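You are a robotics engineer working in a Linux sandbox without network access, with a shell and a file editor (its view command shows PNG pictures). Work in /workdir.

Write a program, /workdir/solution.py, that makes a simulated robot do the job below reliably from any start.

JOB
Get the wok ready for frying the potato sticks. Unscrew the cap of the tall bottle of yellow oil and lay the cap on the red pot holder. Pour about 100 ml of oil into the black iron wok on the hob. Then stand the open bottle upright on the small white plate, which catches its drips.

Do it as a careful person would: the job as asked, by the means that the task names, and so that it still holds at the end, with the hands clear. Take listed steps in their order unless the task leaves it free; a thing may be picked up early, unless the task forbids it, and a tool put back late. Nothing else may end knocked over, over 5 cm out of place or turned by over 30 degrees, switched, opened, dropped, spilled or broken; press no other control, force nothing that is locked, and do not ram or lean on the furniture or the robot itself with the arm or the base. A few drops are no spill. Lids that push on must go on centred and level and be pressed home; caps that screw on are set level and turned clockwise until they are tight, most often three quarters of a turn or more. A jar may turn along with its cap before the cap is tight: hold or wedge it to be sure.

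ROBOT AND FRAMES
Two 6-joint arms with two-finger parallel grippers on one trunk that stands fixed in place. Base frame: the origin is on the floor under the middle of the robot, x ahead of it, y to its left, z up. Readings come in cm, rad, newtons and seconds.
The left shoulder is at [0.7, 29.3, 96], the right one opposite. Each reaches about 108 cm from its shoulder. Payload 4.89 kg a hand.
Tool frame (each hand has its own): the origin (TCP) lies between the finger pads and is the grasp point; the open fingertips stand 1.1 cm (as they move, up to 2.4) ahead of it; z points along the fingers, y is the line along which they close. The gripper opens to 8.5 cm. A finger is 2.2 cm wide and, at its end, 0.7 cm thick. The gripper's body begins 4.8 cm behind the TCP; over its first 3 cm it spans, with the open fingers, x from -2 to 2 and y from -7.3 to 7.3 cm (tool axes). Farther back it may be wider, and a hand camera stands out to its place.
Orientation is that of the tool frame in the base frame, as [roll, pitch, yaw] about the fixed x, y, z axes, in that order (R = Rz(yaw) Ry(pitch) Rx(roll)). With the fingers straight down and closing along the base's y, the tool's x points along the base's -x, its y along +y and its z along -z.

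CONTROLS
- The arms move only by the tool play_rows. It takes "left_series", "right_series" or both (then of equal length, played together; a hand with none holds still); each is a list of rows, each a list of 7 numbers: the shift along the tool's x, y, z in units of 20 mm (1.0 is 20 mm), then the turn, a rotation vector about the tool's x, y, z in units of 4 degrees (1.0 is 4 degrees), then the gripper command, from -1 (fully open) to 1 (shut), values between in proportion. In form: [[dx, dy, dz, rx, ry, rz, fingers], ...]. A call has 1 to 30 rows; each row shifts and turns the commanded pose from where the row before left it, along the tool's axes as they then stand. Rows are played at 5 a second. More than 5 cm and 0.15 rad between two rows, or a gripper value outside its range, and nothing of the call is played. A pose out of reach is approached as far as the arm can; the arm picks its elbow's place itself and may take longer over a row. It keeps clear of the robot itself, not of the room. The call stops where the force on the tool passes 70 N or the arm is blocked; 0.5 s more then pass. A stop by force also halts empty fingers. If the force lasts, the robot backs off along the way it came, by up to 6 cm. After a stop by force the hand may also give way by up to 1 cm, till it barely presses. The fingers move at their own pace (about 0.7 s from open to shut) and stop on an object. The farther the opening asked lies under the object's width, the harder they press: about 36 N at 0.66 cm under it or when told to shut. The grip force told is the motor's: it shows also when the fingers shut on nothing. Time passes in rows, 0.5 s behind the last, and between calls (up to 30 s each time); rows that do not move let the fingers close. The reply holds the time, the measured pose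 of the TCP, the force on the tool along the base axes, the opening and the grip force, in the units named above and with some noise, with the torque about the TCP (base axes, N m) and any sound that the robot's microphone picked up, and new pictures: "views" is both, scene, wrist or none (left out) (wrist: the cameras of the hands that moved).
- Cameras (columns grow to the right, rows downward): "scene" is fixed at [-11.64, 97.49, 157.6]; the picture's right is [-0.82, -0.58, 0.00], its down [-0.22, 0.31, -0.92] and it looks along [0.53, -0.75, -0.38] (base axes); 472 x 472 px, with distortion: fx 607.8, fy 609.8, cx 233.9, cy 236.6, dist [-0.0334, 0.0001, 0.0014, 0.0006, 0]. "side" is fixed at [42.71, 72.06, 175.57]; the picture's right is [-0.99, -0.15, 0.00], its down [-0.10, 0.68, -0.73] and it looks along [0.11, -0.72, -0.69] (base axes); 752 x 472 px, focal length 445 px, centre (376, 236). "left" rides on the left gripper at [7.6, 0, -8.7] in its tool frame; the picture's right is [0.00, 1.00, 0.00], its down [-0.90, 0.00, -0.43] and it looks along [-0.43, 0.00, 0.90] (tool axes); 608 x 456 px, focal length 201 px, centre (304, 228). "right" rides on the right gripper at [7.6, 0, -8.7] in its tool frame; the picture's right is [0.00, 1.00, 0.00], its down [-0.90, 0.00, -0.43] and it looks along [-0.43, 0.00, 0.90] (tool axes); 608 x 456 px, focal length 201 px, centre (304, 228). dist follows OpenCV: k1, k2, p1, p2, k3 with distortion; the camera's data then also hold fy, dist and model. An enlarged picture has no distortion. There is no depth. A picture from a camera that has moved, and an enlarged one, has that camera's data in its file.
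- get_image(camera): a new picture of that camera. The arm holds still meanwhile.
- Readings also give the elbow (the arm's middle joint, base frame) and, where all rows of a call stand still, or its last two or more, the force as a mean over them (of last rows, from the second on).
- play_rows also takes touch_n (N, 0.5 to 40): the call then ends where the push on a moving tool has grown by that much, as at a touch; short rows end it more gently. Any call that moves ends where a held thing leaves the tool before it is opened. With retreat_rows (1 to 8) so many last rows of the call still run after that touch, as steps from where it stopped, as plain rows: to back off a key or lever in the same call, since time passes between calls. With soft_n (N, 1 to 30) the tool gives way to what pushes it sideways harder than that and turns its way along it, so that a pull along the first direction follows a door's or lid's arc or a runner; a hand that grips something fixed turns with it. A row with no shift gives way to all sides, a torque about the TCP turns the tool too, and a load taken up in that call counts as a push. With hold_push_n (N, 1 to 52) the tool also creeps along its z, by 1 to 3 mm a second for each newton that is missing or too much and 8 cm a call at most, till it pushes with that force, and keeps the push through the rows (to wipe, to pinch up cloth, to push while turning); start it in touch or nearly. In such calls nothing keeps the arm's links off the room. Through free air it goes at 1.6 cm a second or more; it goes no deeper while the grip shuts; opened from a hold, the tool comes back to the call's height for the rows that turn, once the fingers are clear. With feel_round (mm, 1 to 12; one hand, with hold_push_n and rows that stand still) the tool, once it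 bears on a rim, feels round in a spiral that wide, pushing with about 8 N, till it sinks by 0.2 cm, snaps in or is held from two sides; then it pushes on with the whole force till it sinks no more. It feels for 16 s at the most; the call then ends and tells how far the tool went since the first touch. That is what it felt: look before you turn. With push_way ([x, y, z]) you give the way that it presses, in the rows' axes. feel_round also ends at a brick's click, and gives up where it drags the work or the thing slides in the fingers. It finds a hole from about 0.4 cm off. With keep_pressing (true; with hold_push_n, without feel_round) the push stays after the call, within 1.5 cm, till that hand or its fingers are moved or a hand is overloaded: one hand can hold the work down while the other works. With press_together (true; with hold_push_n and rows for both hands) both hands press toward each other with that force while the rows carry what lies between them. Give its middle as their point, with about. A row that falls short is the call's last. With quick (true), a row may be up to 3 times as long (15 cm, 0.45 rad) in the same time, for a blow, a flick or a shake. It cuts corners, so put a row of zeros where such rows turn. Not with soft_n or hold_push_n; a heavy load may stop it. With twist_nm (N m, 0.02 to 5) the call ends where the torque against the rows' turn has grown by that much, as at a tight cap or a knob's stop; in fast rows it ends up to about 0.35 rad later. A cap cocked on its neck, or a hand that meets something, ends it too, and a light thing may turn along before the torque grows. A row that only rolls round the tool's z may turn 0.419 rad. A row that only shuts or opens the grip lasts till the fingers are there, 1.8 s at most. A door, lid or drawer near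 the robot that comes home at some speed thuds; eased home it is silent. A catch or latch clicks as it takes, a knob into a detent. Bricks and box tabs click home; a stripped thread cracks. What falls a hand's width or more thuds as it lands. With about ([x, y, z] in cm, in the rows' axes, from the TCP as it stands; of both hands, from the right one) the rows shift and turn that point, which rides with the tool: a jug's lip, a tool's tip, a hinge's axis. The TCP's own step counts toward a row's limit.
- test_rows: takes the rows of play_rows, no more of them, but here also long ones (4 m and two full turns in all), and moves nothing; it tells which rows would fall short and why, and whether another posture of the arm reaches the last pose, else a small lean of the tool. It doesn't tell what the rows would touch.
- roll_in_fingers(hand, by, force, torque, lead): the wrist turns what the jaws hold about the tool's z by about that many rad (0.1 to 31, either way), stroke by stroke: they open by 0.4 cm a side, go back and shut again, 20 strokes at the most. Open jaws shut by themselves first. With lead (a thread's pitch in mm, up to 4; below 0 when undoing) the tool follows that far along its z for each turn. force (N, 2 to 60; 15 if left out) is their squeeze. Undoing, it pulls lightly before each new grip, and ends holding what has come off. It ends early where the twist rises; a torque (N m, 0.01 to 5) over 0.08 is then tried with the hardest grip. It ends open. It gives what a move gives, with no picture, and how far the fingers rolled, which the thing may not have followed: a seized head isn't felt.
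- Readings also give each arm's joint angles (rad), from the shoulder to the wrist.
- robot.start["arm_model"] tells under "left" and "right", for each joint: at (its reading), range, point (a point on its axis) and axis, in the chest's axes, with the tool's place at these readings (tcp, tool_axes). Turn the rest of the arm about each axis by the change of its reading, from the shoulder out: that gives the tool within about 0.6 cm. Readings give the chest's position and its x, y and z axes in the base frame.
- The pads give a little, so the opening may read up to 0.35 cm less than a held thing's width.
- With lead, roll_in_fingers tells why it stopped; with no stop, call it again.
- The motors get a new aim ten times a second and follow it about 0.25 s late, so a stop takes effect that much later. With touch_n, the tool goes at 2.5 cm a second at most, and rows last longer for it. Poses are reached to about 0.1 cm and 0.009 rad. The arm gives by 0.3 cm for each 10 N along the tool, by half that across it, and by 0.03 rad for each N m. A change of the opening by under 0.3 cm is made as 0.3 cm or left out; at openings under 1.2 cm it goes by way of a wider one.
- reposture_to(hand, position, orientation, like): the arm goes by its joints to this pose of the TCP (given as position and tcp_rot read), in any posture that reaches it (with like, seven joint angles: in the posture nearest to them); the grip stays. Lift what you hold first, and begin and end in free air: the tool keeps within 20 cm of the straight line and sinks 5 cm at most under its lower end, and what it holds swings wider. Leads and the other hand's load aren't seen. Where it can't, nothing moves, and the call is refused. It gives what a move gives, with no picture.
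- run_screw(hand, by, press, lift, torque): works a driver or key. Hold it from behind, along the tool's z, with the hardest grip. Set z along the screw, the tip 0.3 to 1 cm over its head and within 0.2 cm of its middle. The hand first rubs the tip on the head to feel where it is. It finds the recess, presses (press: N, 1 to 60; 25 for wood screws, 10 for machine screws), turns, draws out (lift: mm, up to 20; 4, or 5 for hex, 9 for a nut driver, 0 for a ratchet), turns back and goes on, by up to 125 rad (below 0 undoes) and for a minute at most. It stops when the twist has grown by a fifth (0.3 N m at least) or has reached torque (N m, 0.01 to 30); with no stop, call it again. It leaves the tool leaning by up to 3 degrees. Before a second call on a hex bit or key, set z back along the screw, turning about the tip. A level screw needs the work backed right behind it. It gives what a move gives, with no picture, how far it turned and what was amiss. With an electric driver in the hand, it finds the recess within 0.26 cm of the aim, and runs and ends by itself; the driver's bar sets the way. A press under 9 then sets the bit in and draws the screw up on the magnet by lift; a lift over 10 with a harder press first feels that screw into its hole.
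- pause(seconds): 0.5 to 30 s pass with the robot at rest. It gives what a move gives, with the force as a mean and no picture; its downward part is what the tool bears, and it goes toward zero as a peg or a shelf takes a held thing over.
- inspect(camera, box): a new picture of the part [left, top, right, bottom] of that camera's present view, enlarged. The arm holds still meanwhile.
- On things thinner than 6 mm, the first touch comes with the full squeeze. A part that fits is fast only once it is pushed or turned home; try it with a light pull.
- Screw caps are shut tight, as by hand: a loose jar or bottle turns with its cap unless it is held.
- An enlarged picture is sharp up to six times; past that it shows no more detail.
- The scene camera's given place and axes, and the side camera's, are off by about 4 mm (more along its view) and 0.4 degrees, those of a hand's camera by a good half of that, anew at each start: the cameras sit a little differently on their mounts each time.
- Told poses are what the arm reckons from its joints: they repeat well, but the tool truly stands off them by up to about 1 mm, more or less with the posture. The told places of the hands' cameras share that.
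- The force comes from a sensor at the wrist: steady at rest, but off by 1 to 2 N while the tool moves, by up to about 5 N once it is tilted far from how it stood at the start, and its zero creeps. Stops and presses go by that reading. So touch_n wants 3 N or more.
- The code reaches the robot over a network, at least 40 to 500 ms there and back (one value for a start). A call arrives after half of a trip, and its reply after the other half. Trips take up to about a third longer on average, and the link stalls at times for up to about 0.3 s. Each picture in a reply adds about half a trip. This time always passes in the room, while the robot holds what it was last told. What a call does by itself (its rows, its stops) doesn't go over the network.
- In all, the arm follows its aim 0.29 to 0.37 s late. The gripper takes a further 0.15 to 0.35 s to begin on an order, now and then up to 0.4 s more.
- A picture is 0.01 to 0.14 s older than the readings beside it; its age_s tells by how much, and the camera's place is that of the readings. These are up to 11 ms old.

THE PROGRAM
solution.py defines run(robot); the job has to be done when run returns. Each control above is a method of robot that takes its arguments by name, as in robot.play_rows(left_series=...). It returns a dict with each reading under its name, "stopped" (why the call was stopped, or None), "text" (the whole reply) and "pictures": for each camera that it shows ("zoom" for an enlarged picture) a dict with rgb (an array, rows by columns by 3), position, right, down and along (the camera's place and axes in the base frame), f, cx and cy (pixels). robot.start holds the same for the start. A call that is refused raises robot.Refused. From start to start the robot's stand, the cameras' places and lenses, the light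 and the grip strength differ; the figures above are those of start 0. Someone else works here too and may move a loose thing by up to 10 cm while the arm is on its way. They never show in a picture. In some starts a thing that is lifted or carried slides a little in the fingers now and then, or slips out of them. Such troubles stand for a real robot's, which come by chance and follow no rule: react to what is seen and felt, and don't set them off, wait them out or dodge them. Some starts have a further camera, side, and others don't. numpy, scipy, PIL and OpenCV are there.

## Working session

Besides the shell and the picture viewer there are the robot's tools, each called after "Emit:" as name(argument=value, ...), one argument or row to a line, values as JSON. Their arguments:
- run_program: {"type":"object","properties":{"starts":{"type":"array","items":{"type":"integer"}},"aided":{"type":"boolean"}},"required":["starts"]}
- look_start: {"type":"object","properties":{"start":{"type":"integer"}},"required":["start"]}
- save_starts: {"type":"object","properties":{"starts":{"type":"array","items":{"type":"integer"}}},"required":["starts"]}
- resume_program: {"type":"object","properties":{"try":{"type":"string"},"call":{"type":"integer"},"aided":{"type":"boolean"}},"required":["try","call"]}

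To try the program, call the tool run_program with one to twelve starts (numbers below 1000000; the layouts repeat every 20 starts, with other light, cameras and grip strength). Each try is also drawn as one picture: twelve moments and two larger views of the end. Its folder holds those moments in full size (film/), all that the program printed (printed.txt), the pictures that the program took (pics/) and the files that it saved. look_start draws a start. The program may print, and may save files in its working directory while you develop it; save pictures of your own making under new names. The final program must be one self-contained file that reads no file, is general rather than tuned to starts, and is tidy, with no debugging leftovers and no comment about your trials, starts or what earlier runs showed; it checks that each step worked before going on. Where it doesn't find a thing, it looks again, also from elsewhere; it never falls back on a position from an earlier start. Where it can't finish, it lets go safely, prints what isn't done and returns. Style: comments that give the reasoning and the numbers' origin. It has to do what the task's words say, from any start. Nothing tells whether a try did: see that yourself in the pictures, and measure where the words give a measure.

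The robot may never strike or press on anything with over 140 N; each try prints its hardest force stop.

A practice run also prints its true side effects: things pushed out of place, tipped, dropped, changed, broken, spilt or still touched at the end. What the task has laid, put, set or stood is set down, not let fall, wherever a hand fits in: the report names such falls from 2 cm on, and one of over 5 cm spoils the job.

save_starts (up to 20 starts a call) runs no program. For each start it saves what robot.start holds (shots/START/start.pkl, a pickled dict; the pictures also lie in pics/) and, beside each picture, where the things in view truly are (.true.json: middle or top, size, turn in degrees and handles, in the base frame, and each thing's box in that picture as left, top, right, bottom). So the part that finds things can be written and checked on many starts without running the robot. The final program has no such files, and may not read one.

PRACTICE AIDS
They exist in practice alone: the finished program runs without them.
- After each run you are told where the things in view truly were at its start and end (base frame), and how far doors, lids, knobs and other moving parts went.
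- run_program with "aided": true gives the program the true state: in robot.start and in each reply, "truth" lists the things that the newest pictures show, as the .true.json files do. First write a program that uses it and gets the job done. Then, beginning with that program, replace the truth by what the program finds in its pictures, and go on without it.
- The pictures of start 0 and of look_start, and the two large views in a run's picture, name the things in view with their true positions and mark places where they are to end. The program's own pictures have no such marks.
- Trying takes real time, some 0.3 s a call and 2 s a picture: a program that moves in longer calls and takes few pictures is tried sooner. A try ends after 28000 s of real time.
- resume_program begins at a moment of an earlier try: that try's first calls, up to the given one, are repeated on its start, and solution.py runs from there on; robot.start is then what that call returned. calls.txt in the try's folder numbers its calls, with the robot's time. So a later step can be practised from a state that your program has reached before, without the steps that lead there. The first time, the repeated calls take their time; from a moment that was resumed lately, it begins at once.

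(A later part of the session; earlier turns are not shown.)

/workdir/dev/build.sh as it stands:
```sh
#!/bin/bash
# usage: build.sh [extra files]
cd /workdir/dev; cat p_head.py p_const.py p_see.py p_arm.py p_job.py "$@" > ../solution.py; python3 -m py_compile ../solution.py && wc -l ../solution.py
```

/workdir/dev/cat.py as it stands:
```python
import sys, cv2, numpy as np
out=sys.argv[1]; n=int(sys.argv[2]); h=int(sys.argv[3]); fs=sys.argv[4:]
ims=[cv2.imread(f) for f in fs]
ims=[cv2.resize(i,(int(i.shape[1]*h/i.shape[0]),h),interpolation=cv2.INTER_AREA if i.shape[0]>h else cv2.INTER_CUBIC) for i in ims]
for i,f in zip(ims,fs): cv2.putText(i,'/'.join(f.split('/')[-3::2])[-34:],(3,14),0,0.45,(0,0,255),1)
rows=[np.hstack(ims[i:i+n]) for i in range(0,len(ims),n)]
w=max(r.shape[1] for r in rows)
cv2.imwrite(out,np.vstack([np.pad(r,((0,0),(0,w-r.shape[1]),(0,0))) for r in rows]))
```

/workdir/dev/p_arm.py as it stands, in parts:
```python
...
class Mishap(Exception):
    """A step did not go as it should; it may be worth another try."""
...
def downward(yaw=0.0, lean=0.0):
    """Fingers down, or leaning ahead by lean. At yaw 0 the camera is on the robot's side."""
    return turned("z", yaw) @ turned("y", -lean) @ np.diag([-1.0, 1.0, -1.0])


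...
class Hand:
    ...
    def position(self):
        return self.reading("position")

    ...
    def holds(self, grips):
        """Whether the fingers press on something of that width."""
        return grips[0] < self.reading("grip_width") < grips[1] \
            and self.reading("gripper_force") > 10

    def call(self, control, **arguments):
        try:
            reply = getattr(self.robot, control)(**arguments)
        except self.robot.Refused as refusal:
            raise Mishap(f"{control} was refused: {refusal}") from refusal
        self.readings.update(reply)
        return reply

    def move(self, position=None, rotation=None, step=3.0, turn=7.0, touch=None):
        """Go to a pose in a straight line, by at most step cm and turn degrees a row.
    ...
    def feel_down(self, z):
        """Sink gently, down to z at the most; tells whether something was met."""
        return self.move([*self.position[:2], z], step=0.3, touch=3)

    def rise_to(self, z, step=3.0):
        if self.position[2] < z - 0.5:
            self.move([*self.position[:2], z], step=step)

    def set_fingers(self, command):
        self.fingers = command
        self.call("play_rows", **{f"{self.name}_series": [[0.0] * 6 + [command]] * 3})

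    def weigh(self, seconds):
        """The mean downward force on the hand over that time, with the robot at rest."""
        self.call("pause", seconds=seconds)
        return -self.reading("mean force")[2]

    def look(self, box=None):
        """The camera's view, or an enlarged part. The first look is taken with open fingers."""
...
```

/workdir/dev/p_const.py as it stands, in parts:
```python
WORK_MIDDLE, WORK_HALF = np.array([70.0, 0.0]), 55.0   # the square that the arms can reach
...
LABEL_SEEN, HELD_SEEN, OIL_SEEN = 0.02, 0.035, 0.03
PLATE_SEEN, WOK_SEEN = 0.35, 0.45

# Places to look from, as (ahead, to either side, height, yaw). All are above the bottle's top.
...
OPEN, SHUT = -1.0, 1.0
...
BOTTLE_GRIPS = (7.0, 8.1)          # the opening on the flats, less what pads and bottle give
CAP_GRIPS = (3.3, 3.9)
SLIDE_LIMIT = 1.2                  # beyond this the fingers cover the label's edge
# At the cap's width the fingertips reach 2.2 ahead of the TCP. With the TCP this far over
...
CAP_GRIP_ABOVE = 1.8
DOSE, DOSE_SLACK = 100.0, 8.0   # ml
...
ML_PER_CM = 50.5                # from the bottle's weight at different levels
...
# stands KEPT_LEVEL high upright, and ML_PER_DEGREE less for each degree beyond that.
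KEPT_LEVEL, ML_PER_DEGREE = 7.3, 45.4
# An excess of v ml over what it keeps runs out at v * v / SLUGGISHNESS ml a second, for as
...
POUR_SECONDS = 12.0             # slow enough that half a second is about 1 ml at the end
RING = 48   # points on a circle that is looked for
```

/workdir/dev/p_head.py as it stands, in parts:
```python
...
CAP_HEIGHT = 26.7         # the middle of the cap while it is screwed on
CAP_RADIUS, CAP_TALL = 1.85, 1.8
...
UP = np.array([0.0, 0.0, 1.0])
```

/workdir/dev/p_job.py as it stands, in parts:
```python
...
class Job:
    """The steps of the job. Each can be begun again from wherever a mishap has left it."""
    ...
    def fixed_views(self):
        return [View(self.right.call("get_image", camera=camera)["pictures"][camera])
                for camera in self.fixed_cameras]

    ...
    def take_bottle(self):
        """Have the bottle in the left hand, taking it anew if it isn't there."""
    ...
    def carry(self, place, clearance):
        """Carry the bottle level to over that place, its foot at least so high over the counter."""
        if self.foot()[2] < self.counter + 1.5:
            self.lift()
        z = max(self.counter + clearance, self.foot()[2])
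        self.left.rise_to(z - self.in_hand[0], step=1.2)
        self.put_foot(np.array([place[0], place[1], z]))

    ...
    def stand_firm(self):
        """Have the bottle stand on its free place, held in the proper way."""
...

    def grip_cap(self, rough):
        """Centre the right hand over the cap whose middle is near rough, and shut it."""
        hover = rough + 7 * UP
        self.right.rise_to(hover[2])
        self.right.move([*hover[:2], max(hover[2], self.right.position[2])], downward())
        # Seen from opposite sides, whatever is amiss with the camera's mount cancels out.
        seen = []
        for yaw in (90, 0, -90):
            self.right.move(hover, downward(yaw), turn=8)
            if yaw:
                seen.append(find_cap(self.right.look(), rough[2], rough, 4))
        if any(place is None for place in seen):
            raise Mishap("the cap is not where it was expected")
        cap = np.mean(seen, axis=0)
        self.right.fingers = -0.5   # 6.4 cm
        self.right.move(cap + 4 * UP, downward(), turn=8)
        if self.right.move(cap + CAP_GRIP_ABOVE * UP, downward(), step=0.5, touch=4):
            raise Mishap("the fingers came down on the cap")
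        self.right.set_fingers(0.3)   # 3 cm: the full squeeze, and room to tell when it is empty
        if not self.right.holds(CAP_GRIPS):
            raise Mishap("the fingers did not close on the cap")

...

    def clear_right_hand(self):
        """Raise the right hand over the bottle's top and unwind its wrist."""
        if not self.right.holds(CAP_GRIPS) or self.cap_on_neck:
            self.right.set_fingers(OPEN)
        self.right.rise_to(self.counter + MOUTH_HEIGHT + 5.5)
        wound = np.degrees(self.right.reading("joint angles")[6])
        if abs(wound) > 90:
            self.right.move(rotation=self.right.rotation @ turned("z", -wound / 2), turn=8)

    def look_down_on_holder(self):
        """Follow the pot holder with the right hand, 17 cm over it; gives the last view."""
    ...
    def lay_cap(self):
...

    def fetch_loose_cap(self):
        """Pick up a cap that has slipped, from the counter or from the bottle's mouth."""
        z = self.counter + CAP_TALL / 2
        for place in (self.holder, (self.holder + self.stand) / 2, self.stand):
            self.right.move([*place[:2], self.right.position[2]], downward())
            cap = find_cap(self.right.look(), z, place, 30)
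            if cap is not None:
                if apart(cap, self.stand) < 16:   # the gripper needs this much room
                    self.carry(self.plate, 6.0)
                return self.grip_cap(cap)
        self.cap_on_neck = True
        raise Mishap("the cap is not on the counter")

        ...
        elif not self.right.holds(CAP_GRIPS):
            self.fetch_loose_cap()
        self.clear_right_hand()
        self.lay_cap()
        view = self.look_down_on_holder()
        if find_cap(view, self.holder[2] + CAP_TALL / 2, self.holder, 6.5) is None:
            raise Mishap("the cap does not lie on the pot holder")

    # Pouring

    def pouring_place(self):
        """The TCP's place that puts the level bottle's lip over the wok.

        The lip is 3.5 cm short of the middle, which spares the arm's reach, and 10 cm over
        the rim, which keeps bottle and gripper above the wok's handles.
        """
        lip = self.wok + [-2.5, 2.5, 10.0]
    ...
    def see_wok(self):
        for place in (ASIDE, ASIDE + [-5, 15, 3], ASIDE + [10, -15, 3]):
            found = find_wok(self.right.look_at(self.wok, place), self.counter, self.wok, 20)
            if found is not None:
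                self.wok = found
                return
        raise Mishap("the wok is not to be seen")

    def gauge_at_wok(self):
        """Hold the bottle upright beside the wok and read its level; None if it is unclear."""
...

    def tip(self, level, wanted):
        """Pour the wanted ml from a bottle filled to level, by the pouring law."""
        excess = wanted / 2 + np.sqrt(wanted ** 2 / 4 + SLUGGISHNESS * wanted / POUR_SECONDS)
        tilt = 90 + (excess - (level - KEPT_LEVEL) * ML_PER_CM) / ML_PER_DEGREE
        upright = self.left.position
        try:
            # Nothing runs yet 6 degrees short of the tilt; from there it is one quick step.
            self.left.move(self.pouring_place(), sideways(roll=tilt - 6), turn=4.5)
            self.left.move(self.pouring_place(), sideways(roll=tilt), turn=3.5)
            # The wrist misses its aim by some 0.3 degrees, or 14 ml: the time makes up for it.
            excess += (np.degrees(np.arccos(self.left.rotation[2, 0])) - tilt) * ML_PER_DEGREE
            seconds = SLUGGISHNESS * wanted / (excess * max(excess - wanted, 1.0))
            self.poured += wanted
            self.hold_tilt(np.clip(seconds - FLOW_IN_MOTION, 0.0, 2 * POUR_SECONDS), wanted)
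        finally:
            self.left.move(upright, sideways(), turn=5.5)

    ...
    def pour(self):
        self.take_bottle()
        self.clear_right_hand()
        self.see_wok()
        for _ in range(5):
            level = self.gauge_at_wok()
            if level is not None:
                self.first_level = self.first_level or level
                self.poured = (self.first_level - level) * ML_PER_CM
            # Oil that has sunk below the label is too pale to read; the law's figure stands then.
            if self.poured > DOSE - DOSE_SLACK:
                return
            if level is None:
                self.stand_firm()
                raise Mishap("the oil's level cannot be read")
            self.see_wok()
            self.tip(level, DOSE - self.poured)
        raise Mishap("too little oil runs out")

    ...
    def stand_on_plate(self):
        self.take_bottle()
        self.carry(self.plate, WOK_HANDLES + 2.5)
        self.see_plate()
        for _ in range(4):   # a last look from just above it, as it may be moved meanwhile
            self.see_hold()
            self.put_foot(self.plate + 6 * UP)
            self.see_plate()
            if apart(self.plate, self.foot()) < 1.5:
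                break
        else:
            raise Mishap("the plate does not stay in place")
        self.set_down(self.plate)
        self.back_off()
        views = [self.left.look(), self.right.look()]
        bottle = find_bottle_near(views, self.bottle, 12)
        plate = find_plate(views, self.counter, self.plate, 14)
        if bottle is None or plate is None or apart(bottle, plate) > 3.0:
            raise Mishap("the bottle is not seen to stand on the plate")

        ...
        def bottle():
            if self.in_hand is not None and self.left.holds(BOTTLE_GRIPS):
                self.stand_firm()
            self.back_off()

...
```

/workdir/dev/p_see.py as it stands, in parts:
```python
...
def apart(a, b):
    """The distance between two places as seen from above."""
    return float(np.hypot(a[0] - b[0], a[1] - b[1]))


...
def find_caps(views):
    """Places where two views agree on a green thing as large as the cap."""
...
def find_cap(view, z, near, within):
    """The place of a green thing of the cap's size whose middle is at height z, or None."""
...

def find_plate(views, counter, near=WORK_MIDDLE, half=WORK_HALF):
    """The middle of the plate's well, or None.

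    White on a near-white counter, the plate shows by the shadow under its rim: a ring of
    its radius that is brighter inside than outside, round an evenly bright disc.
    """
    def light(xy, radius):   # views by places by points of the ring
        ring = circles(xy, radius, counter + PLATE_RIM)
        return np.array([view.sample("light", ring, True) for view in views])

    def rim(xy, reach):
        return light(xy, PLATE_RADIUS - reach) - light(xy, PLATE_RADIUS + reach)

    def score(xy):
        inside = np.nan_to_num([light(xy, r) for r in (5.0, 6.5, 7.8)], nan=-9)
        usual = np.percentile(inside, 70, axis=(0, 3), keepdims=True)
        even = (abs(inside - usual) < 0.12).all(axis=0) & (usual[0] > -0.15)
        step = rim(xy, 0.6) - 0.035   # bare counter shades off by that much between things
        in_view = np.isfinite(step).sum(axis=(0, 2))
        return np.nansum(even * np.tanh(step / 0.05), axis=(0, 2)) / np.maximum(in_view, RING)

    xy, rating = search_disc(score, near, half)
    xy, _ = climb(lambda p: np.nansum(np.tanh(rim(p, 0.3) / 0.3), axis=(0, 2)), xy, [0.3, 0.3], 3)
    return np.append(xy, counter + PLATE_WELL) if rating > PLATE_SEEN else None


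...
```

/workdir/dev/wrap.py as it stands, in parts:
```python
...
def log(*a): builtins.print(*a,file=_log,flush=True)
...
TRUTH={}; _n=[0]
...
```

```bash
cd /workdir; python3 - <<'EOF'
import re
def sub(fn, a, b):
    s=open(fn).read(); assert s.count(a)==1,(fn,a,s.count(a)); open(fn,'w').write(s.replace(a,b))
C,S,A,J='dev/p_const.py','dev/p_see.py','dev/p_arm.py','dev/p_job.py'
sub(C,"RING = 48   # points on a circle that is looked for\n","")
sub(C,"PLATE_SEEN, WOK_SEEN = 0.35, 0.45\n","PLATE_SEEN, LADEN_PLATE_SEEN, WOK_SEEN = 0.35, 0.1, 0.45\nRING = 48   # points on a circle that is looked for\n")
sub(C,"KEPT_LEVEL, ML_PER_DEGREE = 7.3, 45.4","KEPT_LEVEL, ML_PER_DEGREE = 7.4, 45.4")
sub(C,"CAP_GRIPS = (3.3, 3.9)\n","CAP_GRIPS = (1.4, 3.9)             # the cap is 3.7 across, or 1.8 if it has fallen on its side\n")
sub(S,"def find_plate(views, counter, near=WORK_MIDDLE, half=WORK_HALF):","def find_plate(views, counter, near=WORK_MIDDLE, half=WORK_HALF, least=PLATE_SEEN):")
sub(S,"if rating > PLATE_SEEN else None","if rating > least else None")
sub(J,"plate = find_plate(views, self.counter, self.plate, 14)\n        if bottle is None","plate = find_plate(views, self.counter, self.plate, 14, LADEN_PLATE_SEEN)\n        if bottle is None")
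s=open(J).read()
a=s.index("    def grip_cap(self, rough):"); b=s.index("    def clear_right_hand(self):")
s=s[:a]+'''    def hover_over_cap(self, rough):
        """Centre the right hand 7 cm over the cap that is near rough; gives the cap's middle."""
        hover = rough + 7 * UP
        self.right.rise_to(hover[2])
        self.right.move([*hover[:2], max(hover[2], self.right.position[2])], downward())
        # Seen from opposite sides, whatever is amiss with the camera's mount cancels out.
        seen = []
        for yaw in (90, 0, -90):
            self.right.move(hover, downward(yaw), turn=8)
            if yaw:
                seen.append(find_cap(self.right.look(), rough[2], rough, 4))
        if any(place is None for place in seen):
            self.cap_on_neck = False   # so that the next try searches for it
            raise Mishap("the cap is not where it was expected")
        cap = np.mean(seen, axis=0)
        self.right.fingers = -0.5   # 6.4 cm
        self.right.move(cap + 7 * UP, downward(), turn=8)
        return cap

    def grip_cap(self):
        # 3 cm gives the full squeeze across the cap, 1 cm across its faces. Both leave a gap,
        # so that empty fingers show no force.
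        for command in (0.3, 0.76):
            self.right.set_fingers(command)
            if self.right.holds(CAP_GRIPS):
                return
        raise Mishap("the fingers did not close on the cap")

    def unscrew(self):
        self.stand_firm()
        cap = self.hover_over_cap(self.bottle[:3] + CAP_HEIGHT * UP)
        if self.right.move(cap + CAP_GRIP_ABOVE * UP, step=0.5, touch=4):
            raise Mishap("the fingers came down on the cap")
        self.grip_cap()
        for _ in range(3):   # the thread rises 3 mm a turn and holds for about one turn
            stopped = self.right.call("roll_in_fingers", hand="right", by=-12, force=30,
                                      torque=2.0, lead=-3)["stopped"]
            if stopped:
                break
        if not self.right.holds(CAP_GRIPS):
            self.grip_cap()
        self.cap_on_neck = False
        # A cap that is free weighs next to nothing, so any pull means that it still holds.
        if self.right.move(self.right.position + 3 * UP, step=0.4, touch=8):
            self.cap_on_neck = True
            raise Mishap("the cap is still on its thread")

'''+s[b:]
a=s.index("    def fetch_loose_cap(self):"); b=s.index("    # Pouring")
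s=s[:a]+'''    def find_loose_cap(self):
        """The place of a cap that has slipped and fallen, or None if it isn't on the counter."""
        views = []
        for share in (0.0, 0.5, 1.0):
            place = self.stand + share * (self.holder - self.stand)
            self.right.move([*place[:2], self.right.position[2]], downward())
            views.append(self.right.look())
        midway = (self.stand + self.holder) / 2
        caps = [cap for cap in find_caps(views + self.fixed_views())
                if -1 < cap[2] - self.counter < 6 and apart(cap, midway) < 40]
        return min(caps, key=lambda cap: apart(cap, midway), default=None)

    def pick_up_cap(self, rough):
        if apart(rough, self.stand) < 16 or rough[1] > self.stand[1] - 12:
            self.carry(self.plate, 6.0)   # the left arm and the bottle are in the way
        cap = self.hover_over_cap(rough)
        # Feel for what it lies on, then leave room: the fingertips come forward as they close.
        self.right.feel_down(cap[2] - 1.0)
        self.right.rise_to(self.right.position[2] + 1.0)
        self.grip_cap()

    def open_bottle(self):
        if self.stand is not None:
            self.clear_right_hand()
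        if not self.cap_on_neck and not self.right.holds(CAP_GRIPS):
            loose = self.find_loose_cap()
            self.cap_on_neck = loose is None   # it may have dropped back onto the mouth
            if loose is not None:
                self.pick_up_cap(loose)
        if self.cap_on_neck:
            self.unscrew()
        self.clear_right_hand()
        self.lay_cap()
        view = self.look_down_on_holder()
        if find_cap(view, self.holder[2] + CAP_TALL / 2, self.holder, 6.5) is None:
            raise Mishap("the cap does not lie on the pot holder")

'''+s[b:]
open(J,'w').write(s)
sub(J,'''    def tip(self, level, wanted):
        """Pour the wanted ml from a bottle filled to level, by the pouring law."""''','''    def tip(self, level, wanted):
        """Pour the wanted ml from a bottle filled to that level, by the pouring law."""''')
sub(J,'''        self.see_wok()
        for _ in range(5):
            level = self.gauge_at_wok()
            if level is not None:
                self.first_level = self.first_level or level
                self.poured = (self.first_level - level) * ML_PER_CM
''','''        self.see_wok()
        shortfall = 0.0   # of the last pours against the law, as the bottle sits in this grip
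        for earlier in range(5):
            level = self.gauge_at_wok()
            if level is not None:
                self.first_level = self.first_level or level
                gone = (self.first_level - level) * ML_PER_CM
                if earlier:
                    shortfall = np.clip(shortfall + self.poured - gone, 0.0, 25.0)
                self.poured = gone
''')
sub(J,"self.tip(level, DOSE - self.poured)","self.tip(level - shortfall / ML_PER_CM, DOSE - self.poured)")
EOF
dev/build.sh wrap.py; grep -n "find_cap\b\|1\.4 <" dev/p_see.py
```

```text
1069 ../solution.py
211:def find_cap(view, z, near, within):
215:        if apart(point, near) < within and 1.4 < blob_radius(view, area, point) < 2.7:
```

```bash
cd /workdir; sed -i 's/within and 1.4 < blob_radius/within and 1.2 < blob_radius/' dev/p_see.py
cat > dev/inj1.py <<'EOF'

# ---- dev: drop the cap on purpose, offset remembered places
import os
_rng=np.random.default_rng(int.from_bytes(os.urandom(4),'little'))
DROPS=[2]
_lay=Job.lay_cap
def lay(self):
    if DROPS[0]:
        DROPS[0]-=1
        share=_rng.choice([0.0,0.15,0.3,0.4,0.5,0.6])
        p=self.stand+share*(self.holder-self.stand)
        self.right.move([*p[:2],self.right.position[2]],downward(),turn=8)
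        self.right.set_fingers(OPEN); self.right.weigh(2.0); self.fixed_views()
        log('!!DROP',share,p,TRUTH['lid']['centre'],TRUTH['lid'].get('tilt'))
        raise Mishap('test drop')
    _lay(self)
Job.lay_cap=lay
_flc=Job.find_loose_cap
def flc(self):
    r=_flc(self); log('!!LOOSE',r,TRUTH['lid']['centre'],TRUTH['lid'].get('tilt')); return r
Job.find_loose_cap=flc
Job.pour=lambda self:(self.take_bottle(),self.clear_right_hand(),self.see_wok())
EOF
dev/build.sh wrap.py inj1.py
```

```text
1091 ../solution.py
```

Emit:
run_program(
  starts=[0,1,3,4,5,6],
  aided=true,
)

```text
start 0: the program ran to its end; ended at 171 s after 95 calls; force stops 0; side effects: kadai was pushed out of place; picture: runs/014_start0/film.png
truly, at the start (base frame, cm): sunflower oil bottle middle [60.0, 7.0, 103.6], turned -90.0 degrees; iron wok middle [79.0, -23.5, 100.0], turned 38.0 degrees; side plate middle [56.0, 27.0, 91.0], turned -90.0 degrees; lid middle [60.0, 7.0, 116.7], turned -90.0 degrees
truly, at the end (base frame, cm): sunflower oil bottle middle [58.2, 5.4, 103.6], turned -90.0 degrees; iron wok middle [63.4, -36.0, 96.3], turned -21.0 degrees; side plate middle [56.0, 27.0, 91.0], turned -90.0 degrees; lid middle [72.7, -19.1, 91.5], turned 167.0 degrees; skimmer middle [83.5, -1.5, 90.9], turned 2.0 degrees; pot holder middle [51.0, -20.0, 90.6], turned 0.0 degrees; potato stick middle [74.0, 17.5, 93.3], turned 58.0 degrees; potato stick middle [75.6, 12.7, 92.2], turned -17.0 degrees; potato stick middle [76.1, 14.5, 92.9], turned -2.0 degrees; potato stick middle [76.7, 11.5, 92.5], turned -5.0 degrees; potato stick middle [76.3, 13.6, 91.9], turned -15.0 degrees; potato stick middle [76.9, 15.8, 92.0], turned -21.0 degrees;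 potato stick middle [77.3, 11.1, 91.0], turned -2.0 degrees; potato stick middle [76.9, 16.7, 92.3], turned -23.0 degrees; scalloped glass bowl middle [77.0, 15.5, 92.6], turned -90.0 degrees; potato stick middle [77.5, 14.5, 92.1], turned -19.0 degrees
While laying the cap on the pot holder: test drop.
While laying the cap on the pot holder: the cap is not where it was expected.
While laying the cap on the pot holder: the cap is not where it was expected.
While laying the cap on the pot holder: the cap is not where it was expected.
Not done: laying the cap on the pot holder; pouring 100 ml into the wok; standing the bottle on the plate.

start 1: the program ran to its end; ended at 169 s after 95 calls; force stops 0; side effects: none; picture: runs/014_start1/film.png
truly, at the start (base frame, cm): sunflower oil bottle middle [65.0, 2.0, 103.6], turned -90.0 degrees; iron wok middle [84.0, -28.5, 100.0], turned 38.0 degrees; side plate middle [61.0, 22.0, 91.0], turned -90.0 degrees; lid middle [65.0, 2.0, 116.7], turned -90.0 degrees; pot holder middle [56.0, -25.0, 90.6], turned 0.0 degrees
truly, at the end (base frame, cm): sunflower oil bottle middle [62.2, -0.1, 103.6], turned -90.0 degrees; iron wok middle [84.0, -28.5, 100.0], turned 38.0 degrees; side plate middle [61.0, 22.0, 91.0], turned -90.0 degrees; lid middle [62.6, -0.1, 117.6], turned 91.0 degrees; potato stick middle [79.0, 12.5, 93.3], turned 58.0 degrees; potato stick middle [81.7, 6.5, 92.5], turned -5.0 degrees; potato stick middle [81.1, 9.5, 92.9], turned -2.0 degrees; potato stick middle [80.6, 7.7, 92.2], turned -17.0 degrees; potato stick middle [81.3, 8.6, 91.9], turned -15.0 degrees; pot holder middle [56.0, -25.0, 90.6], turned 0.0 degrees; potato stick middle [82.5, 9.5, 92.1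], turned -19.0 degrees; potato stick middle [82.2, 6.1, 91.0], turned -2.0 degrees; potato stick middle [81.9, 10.8, 92.0], turned -21.0 degrees; scalloped glass bowl middle [82.0, 10.5, 92.6], turned -90.0 degrees; potato stick middle [81.9, 11.7, 92.3], turned -23.0 degrees; potato stick middle [82.6, 13.2, 92.0], turned -22.0 degrees
While laying the cap on the pot holder: test drop.
While laying the cap on the pot holder: the cap is not where it was expected.
While laying the cap on the pot holder: the cap is not where it was expected.
While laying the cap on the pot holder: the cap is not where it was expected.
Not done: laying the cap on the pot holder; pouring 100 ml into the wok; standing the bottle on the plate.

start 3: the program ran to its end; ended at 178 s after 95 calls; force stops 0; side effects: none; picture: runs/014_start3/film.png
truly, at the start (base frame, cm): sunflower oil bottle middle [60.0, 7.0, 103.6], turned -90.0 degrees; iron wok middle [79.0, -23.5, 100.0], turned 38.0 degrees; side plate middle [56.0, 27.0, 91.0], turned -90.0 degrees; lid middle [60.0, 7.0, 116.7], turned -90.0 degrees; pot holder middle [51.0, -20.0, 90.6], turned 0.0 degrees
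truly, at the end (base frame, cm): sunflower oil bottle middle [57.8, 4.9, 103.6], turned -91.0 degrees; iron wok middle [79.0, -23.5, 100.0], turned 38.0 degrees; side plate middle [56.0, 27.0, 91.0], turned -90.0 degrees; lid middle [53.1, -12.8, 91.9], turned -93.0 degrees; pot holder middle [51.0, -20.0, 90.6], turned 0.0 degrees; potato stick middle [74.0, 17.5, 93.3], turned 58.0 degrees; potato stick middle [75.6, 12.7, 92.2], turned -17.0 degrees; potato stick middle [76.1, 14.5, 92.9], turned -2.0 degrees; potato stick middle [76.7, 11.5, 92.5], turned -5.0 degrees; potato stick middle [76.3, 13.6, 91.9], turned -15.0 degrees; potato stick middle [76.9, 15.8, 92.0], turned -21.0 degrees; potato stick middle [76.9, 16.7, 92.3], turned -23.0 degrees; scalloped glass bowl middle [77.0, 15.5, 92.6], turned -90.0 degrees; potato stick middle [77.5, 14.5, 92.1], turned -19.0 degrees
While laying the cap on the pot holder: test drop.
While laying the cap on the pot holder: the cap is not where it was expected.
While laying the cap on the pot holder: the cap is not where it was expected.
While laying the cap on the pot holder: the cap is not where it was expected.
Not done: laying the cap on the pot holder; pouring 100 ml into the wok; standing the bottle on the plate.

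start 4: the program ran to its end; ended at 178 s after 96 calls; force stops 0; side effects: none; picture: runs/014_start4/film.png
truly, at the start (base frame, cm): sunflower oil bottle middle [65.0, 2.0, 103.6], turned -90.0 degrees; iron wok middle [84.0, -28.5, 100.0], turned 38.0 degrees; side plate middle [61.0, 22.0, 91.0], turned -90.0 degrees; lid middle [65.0, 2.0, 116.7], turned -90.0 degrees
truly, at the end (base frame, cm): sunflower oil bottle middle [62.3, -0.2, 103.6], turned -92.0 degrees; iron wok middle [84.0, -28.5, 100.0], turned 38.0 degrees; side plate middle [61.0, 22.0, 91.0], turned -90.0 degrees; lid middle [59.1, -8.9, 90.9], turned -92.0 degrees; potato stick middle [79.0, 12.5, 93.3], turned 58.0 degrees; potato stick middle [81.7, 6.5, 92.5], turned -5.0 degrees; potato stick middle [80.6, 7.7, 92.2], turned -17.0 degrees; potato stick middle [81.1, 9.5, 92.9], turned -2.0 degrees; pot holder middle [56.0, -25.0, 90.6], turned 0.0 degrees; potato stick middle [81.3, 8.6, 91.9], turned -15.0 degrees; potato stick middle [82.5, 9.5, 92.1], turned -19.0 degrees; potato stick middle [82.2, 6.1, 91.0], turned -2.0 degrees; potato stick middle [81.9, 10.8, 92.0], turned -21.0 degrees; scalloped glass bowl middle [82.0, 10.5, 92.6], turned -90.0 degrees; potato stick middle [81.9, 11.7, 92.3], turned -23.0 degrees; potato stick middle [82.6, 13.2, 92.0], turned -22.0 degrees
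truly, parts that move: right lid clamp turns from 0 (shut) to 115 (open) degrees: -0 at the start, -0 to -0 on the way, -0 at the end
While laying the cap on the pot holder: test drop.
While laying the cap on the pot holder: the cap is not where it was expected.
While laying the cap on the pot holder: the cap is not where it was expected.
While laying the cap on the pot holder: the cap is not where it was expected.
Not done: laying the cap on the pot holder; pouring 100 ml into the wok; standing the bottle on the plate.

start 5: the program ran to its end; ended at 195 s after 95 calls; force stops 0; side effects: none; picture: runs/014_start5/film.png
truly, at the start (base frame, cm): sunflower oil bottle middle [65.0, 7.0, 103.6], turned -90.0 degrees; iron wok middle [84.0, -23.5, 100.0], turned 38.0 degrees; side plate middle [61.0, 27.0, 91.0], turned -90.0 degrees; lid middle [65.0, 7.0, 116.7], turned -90.0 degrees
truly, at the end (base frame, cm): sunflower oil bottle middle [60.0, 2.9, 103.6], turned -91.0 degrees; iron wok middle [84.0, -23.5, 100.0], turned 38.0 degrees; side plate middle [61.0, 27.0, 91.0], turned -90.0 degrees; lid middle [60.9, -7.7, 90.9], turned -175.0 degrees; pot holder middle [56.0, -20.1, 90.6], turned 0.0 degrees; potato stick middle [79.0, 17.5, 93.3], turned 58.0 degrees; potato stick middle [81.7, 11.5, 92.5], turned -5.0 degrees; potato stick middle [80.6, 12.7, 92.2], turned -17.0 degrees; potato stick middle [81.1, 14.5, 92.9], turned -2.0 degrees; potato stick middle [81.3, 13.6, 91.9], turned -15.0 degrees; potato stick middle [82.3, 11.1, 91.0], turned -2.0 degrees; potato stick middle [82.5, 14.5, 92.1], turned -19.0 degrees; potato stick middle [81.9, 15.8, 92.0], turned -21.0 degrees; scalloped glass bowl middle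 [82.0, 15.5, 92.6], turned -90.0 degrees; potato stick middle [81.9, 16.7, 92.3], turned -23.0 degrees; potato stick middle [82.6, 18.2, 92.0], turned -22.0 degrees
While laying the cap on the pot holder: test drop.
While laying the cap on the pot holder: the cap is not where it was expected.
While laying the cap on the pot holder: the cap is not where it was expected.
While laying the cap on the pot holder: the cap is not where it was expected.
Not done: laying the cap on the pot holder; pouring 100 ml into the wok; standing the bottle on the plate.

start 6: the program ran to its end; ended at 226 s after 118 calls; force stops 0; side effects: oil/cap was dropped, not set down; picture: runs/014_start6/film.png
truly, at the start (base frame, cm): sunflower oil bottle middle [60.0, 7.0, 103.6], turned -90.0 degrees; iron wok middle [79.0, -23.5, 100.0], turned 38.0 degrees; side plate middle [56.0, 27.0, 91.0], turned -90.0 degrees; lid middle [60.0, 7.0, 116.7], turned -90.0 degrees; pot holder middle [51.0, -20.0, 90.6], turned 0.0 degrees
truly, at the end (base frame, cm): sunflower oil bottle middle [56.1, 26.8, 104.3], turned -77.0 degrees; iron wok middle [79.0, -23.5, 100.0], turned 38.0 degrees; side plate middle [56.0, 27.0, 91.0], turned -90.0 degrees; lid middle [50.7, -21.2, 91.9], turned 77.0 degrees; pot holder middle [51.0, -20.0, 90.6], turned 0.0 degrees; potato stick middle [74.0, 17.5, 93.3], turned 58.0 degrees; potato stick middle [76.1, 14.5, 92.9], turned -2.0 degrees; potato stick middle [75.6, 12.7, 92.2], turned -17.0 degrees; potato stick middle [76.9, 16.7, 92.3], turned -23.0 degrees; potato stick middle [76.9, 15.8, 92.0], turned -21.0 degrees
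truly, parts that move: right lid clamp turns from 0 (shut) to 115 (open) degrees: -0 at the start, -0 to -0 on the way, -0 at the end; top drawer slides from 0 (shut) to 475 (open) mm: 0 at the start, 0 to 0 on the way, 0 at the end; front lid clamp turns from 0 (shut) to 115 (open) degrees: -0 at the start, -0 to -0 on the way, -0 at the end
While laying the cap on the pot holder: test drop.
While laying the cap on the pot holder: test drop.
Done: about 0 ml poured.
```

```bash
cd /workdir; for s in 0 1 3 4 5 6; do echo == $s; grep -E "^(!!|FIND_CAP)" runs/014_start$s/log.txt | cut -c1-150 | tail -n +3 | head -12; done; grep -n -A22 "LOOSE" runs/014_start0/log.txt | cut -c1-170 | head -40
```

```text
== 0
!!DROP 0.3 [55.83 -2.6  90.42] [55.8, -2.5, 121.1] 0
!!LOOSE [ 72.44 -18.77  92.59] [55.8, -2.5, 121.1] 0
!!MOVED iron wok [79.0, -23.5, 100.0] 38.0 [79.6, -22.1, 101.9] 54.0
FIND_CAP 51 None err 
!!MOVED iron wok [79.6, -22.1, 101.9] 54.0 [78.6, -23.6, 101.7] 21.0
!!MOVED iron wok [78.6, -23.6, 101.7] 21.0 [73.7, -25.5, 100.0] -32.0
FIND_CAP 54 None err 
!!MOVED iron wok [73.7, -25.5, 100.0] -32.0 [70.8, -29.1, 98.8] -25.0
!!LOOSE [ 73.32 -20.    91.25] [72.7, -19.1, 91.5] 180
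!!MOVED iron wok [70.8, -29.1, 98.8] -25.0 [69.6, -33.3, 97.5] -27.0
FIND_CAP 68 None err 
!!MOVED iron wok [69.6, -33.3, 97.5] -27.0 [65.4, -35.8, 97.0] -25.0
== 1
!!DROP 0.0 [62.4  -0.07 89.86] [62.7, -0.2, 117.7] 25
!!LOOSE None [62.7, -0.3, 117.7] 25
FIND_CAP 52 None err 
FIND_CAP 55 [ 62.44  -0.25 116.64] err [-0.26 -0.05 -1.06]
!!LOOSE None [62.7, -0.3, 117.7] 25
FIND_CAP 69 None err 
FIND_CAP 72 [ 62.47  -0.23 116.65] err [-0.23 -0.03 -1.05]
!!LOOSE None [62.7, -0.2, 117.7] 25
FIND_CAP 86 None err 
FIND_CAP 89 [ 62.5   -0.22 116.66] err [-0.2  -0.02 -1.05]
== 3
!!DROP 0.5 [54.41 -8.01 90.71] [53.1, -12.8, 91.9] 165
!!LOOSE [ 52.39 -12.9   93.51] [53.1, -12.8, 91.9] 165
FIND_CAP 51 [ 53.07 -13.29  93.51] err [-0.03 -0.49  1.61]
FIND_CAP 54 None err 
!!LOOSE [ 52.38 -12.86  93.51] [53.1, -12.8, 91.9] 165
FIND_CAP 68 [ 53.05 -13.31  93.51] err [-0.05 -0.51  1.61]
FIND_CAP 71 None err 
!!LOOSE [ 52.37 -12.85  93.55] [53.1, -12.8, 91.9] 165
FIND_CAP 85 [ 53.04 -13.33  93.55] err [-0.06 -0.53  1.65]
FIND_CAP 88 None err 
== 4
!!DROP 0.5 [ 58.88 -13.07  90.66] [59.1, -8.9, 90.9] 180
!!LOOSE None [59.1, -8.9, 90.9] 180
FIND_CAP 53 None err 
FIND_CAP 56 None err 
!!LOOSE None [59.1, -8.9, 90.9] 180
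FIND_CAP 70 None err 
FIND_CAP 73 None err 
!!LOOSE None [59.1, -8.9, 90.9] 180
FIND_CAP 87 None err 
FIND_CAP 90 None err 
== 5
!!DROP 0.6 [ 57.22 -11.59  91.13] [60.9, -7.7, 90.9] 180
!!LOOSE None [60.9, -7.7, 90.9] 180
FIND_CAP 52 None err 
FIND_CAP 55 None err 
!!LOOSE None [60.9, -7.7, 90.9] 180
FIND_CAP 69 None err 
FIND_CAP 72 None err 
!!LOOSE None [60.9, -7.7, 90.9] 180
FIND_CAP 86 None err 
FIND_CAP 89 None err 
== 6
!!DROP 0.4 [55.34 -5.3  90.59] [55.3, -5.4, 90.9] 0
!!LOOSE [55.19 -5.59 91.25] [55.3, -5.4, 90.9] 0
FIND_CAP 54 [55.29 -5.36 91.25] err [-0.01  0.04  0.35]
FIND_CAP 57 [55.35 -5.3  91.25] err [0.05 0.1  0.35]
!!DROP 0.15 [57.06  1.32 90.35] [57.1, 1.3, 90.9] 0
!!LOOSE [57.01  1.35 90.82] [57.1, 1.3, 90.9] 0
FIND_CAP 80 [57.03  1.55 90.82] err [-0.07  0.25 -0.08]
FIND_CAP 83 [57.07  1.17 90.82] err [-0.03 -0.13 -0.08]
FIND_CAP 97 [ 50.69 -21.19  92.31] err [-0.01  0.01  0.41]
54:!!LOOSE [ 72.44 -18.77  92.59] [55.8, -2.5, 121.1] 0
55-  49 play_rows right 98.9 [ 72.42 -18.83 122.76] F [-0.8  0.  -0.1] w 8.51 0.1 
56-!!MOVED iron wok [79.0, -23.5, 100.0] 38.0 [79.6, -22.1, 101.9] 54.0
57-  50 play_rows right 102.1 [ 72.22 -18.72  99.89] F [-8.8  2.2  7.8] w 8.57 0.4 
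58-FIND_CAP 51 None err 
59-!!MOVED iron wok [79.6, -22.1, 101.9] 54.0 [78.6, -23.6, 101.7] 21.0
60-  52 play_rows right 105.4 [ 72.77 -18.89  99.47] F [ 0.2 -1.1  4.5] w 8.6 0.6 
61-!!MOVED iron wok [78.6, -23.6, 101.7] 21.0 [73.7, -25.5, 100.0] -32.0
62-  53 play_rows right 108.6 [ 72.5  -18.86  99.5 ] F [ 1.5 -3.5  2.6] w 8.57 0.3 
63-FIND_CAP 54 None err 
64-PRINT While laying the cap on the pot holder: the cap is not where it was expected.
65-  55 play_rows right 110.2 [ 72.51 -18.88  99.48] F [ 1.6 -2.1  3.3] w 8.57 0.5 
66-!!MOVED iron wok [73.7, -25.5, 100.0] -32.0 [70.8, -29.1, 98.8] -25.0
67-  56 play_rows right 112.5 [ 72.27 -18.85 122.75] F [-0.7 -0.3  0.2] w 8.51 0.1 
68-  57 play_rows right 114.7 [ 72.33 -18.75 122.75] F [-0.4 -0.3  0. ] w 8.51 0.1 
69-  58 play_rows right 117.4 [ 57.97   5.35 122.83] F [-0.6 -0.7 -0.2] w 8.51 0.2 
70-  60 play_rows right 119.3 [ 54.39  -7.86 122.78] F [0.4 0.5 0.5] w 8.51 0.0 
71-  62 play_rows right 121.2 [ 50.84 -21.21 122.74] F [-0.8 -0.4 -0.2] w 8.51 0.0 
72:!!LOOSE [ 73.32 -20.    91.25] [72.7, -19.1, 91.5] 180
73-  66 play_rows right 124.0 [ 73.31 -19.97 122.7 ] F [-0.1 -0.3  0. ] w 8.51 0.1 
74-!!MOVED iron wok [70.8, -29.1, 98.8] -25.0 [69.6, -33.3, 97.5] -27.0
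75-  67 play_rows right 127.2 [ 73.38 -19.83  98.42] F [-0.1  4.6  2.9] w 8.6 1.1 
76-FIND_CAP 68 None err 
77-!!MOVED iron wok [69.6, -33.3, 97.5] -27.0 [65.4, -35.8, 97.0] -25.0
78-  69 play_rows right 130.5 [ 73.35 -20.17  98.8 ] F [-0.4  0.8 12.7] w 8.57 0.5 
79-!!MOVED iron wok [65.4, -35.8, 97.0] -25.0 [63.4, -36.0, 96.3] -21.0
80-  70 play_rows right 133.6 [ 73.28 -20.07  97.54] F [ 0.3 -0.7  0.1] w 8.51 0.0 
81-FIND_CAP 71 [ 72.51 -19.86  91.25] err [-0.19 -0.76 -0.25]
82-PRINT While laying the cap on the pot holder: the cap is not where it was expected.
83-  72 play_rows right 135.1 [ 73.28 -20.06  97.52] F [-0.2 -0.5  0.4] w 8.51 0.0 
84-  73 play_rows right 137.7 [ 73.29 -20.11 122.82] F [-0.4  0.3 -0.2] w 8.51 0.0 
85-  74 play_rows right 139.9 [ 73.34 -20.11 122.87] F [-0.5 -0.4  0.5] w 8.51 0.1 
86-  75 play_rows right 142.6 [ 57.96   5.35 122.98] F [-0.6  0.1 -0.4] w 8.51 0.1 
87-  77 play_rows right 144.5 [ 54.38  -7.87 122.9 ] F [-0.2  0.2  0.7] w 8.51 0.1 
88-  79 play_rows right 146.4 [ 50.84 -21.21 123.04] F [-0.4  0.1  0.2] w 8.51 0.0 
89:!!LOOSE [ 73.42 -20.05  91.24] [72.7, -19.1, 91.5] 180
90-  83 play_rows right 149.2 [ 73.43 -20.09 122.89] F [-0.4 -0.1  0. ] w 8.51 0.1 
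91-  84 play_rows right 152.3 [ 73.47 -20.15  98.41] F [-0.5  0.1  0.3] w 8.51 0.0 
92-FIND_CAP 85 None err 
93-  86 play_rows right 155.6 [ 73.45 -19.95  98.28] F [-0.8  0.   0.1] w 8.51 0.2 
```

View /workdir/runs/014_start0/film.png

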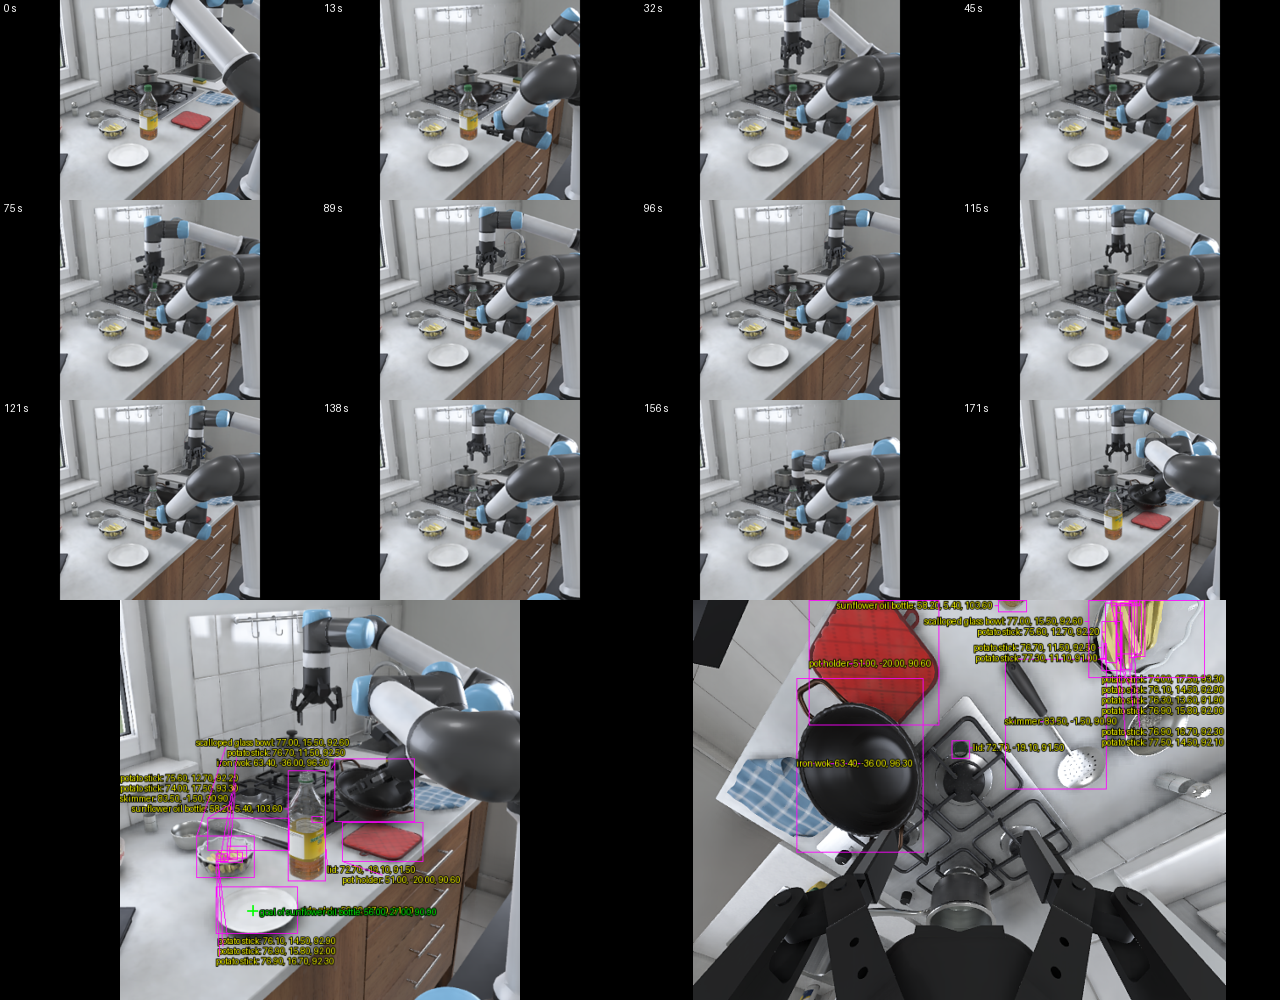

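```bash
cd /workdir; ls runs/014_start3/pics/*right.png | head -14 | tr '\n' ' '; ls runs/014_start4/pics/*right.png | head -12| tr '\n' ' '; ls runs/014_start1/pics/*right.png | head -12| tr '\n' ' '
```

```text
runs/014_start3/pics/000_right.png runs/014_start3/pics/005_right.png runs/014_start3/pics/030_right.png runs/014_start3/pics/034_right.png runs/014_start3/pics/053_right.png runs/014_start3/pics/056_right.png runs/014_start3/pics/058_right.png runs/014_start3/pics/063_right.png runs/014_start3/pics/068_right.png runs/014_start3/pics/074_right.png runs/014_start3/pics/076_right.png runs/014_start3/pics/079_right.png runs/014_start3/pics/084_right.png runs/014_start3/pics/088_right.png runs/014_start4/pics/000_right.png runs/014_start4/pics/005_right.png runs/014_start4/pics/030_right.png runs/014_start4/pics/034_right.png runs/014_start4/pics/053_right.png runs/014_start4/pics/056_right.png runs/014_start4/pics/058_right.png runs/014_start4/pics/066_right.png runs/014_start4/pics/070_right.png runs/014_start4/pics/074_right.png runs/014_start4/pics/077_right.png runs/014_start4/pics/079_right.png runs/014_start1/pics/000_right.png runs/014_start1/pics/005_right.png runs/014_start1/pics/029_right.png runs/014_start1/pics/033_right.png runs/014_start1/pics/052_right.png runs/014_start1/pics/054_right.png runs/014_start1/pics/057_right.png runs/014_start1/pics/065_right.png runs/014_start1/pics/069_right.png runs/014_start1/pics/073_right.png runs/014_start1/pics/076_right.png runs/014_start1/pics/078_right.png 
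```

```bash
cd /workdir; python3 dev/cat.py dev/v.png 3 400 runs/014_start3/pics/0{56,63,68}_right.png runs/014_start4/pics/056_right.png runs/014_start1/pics/0{65,69}_right.png
```

```text
(no output)
```

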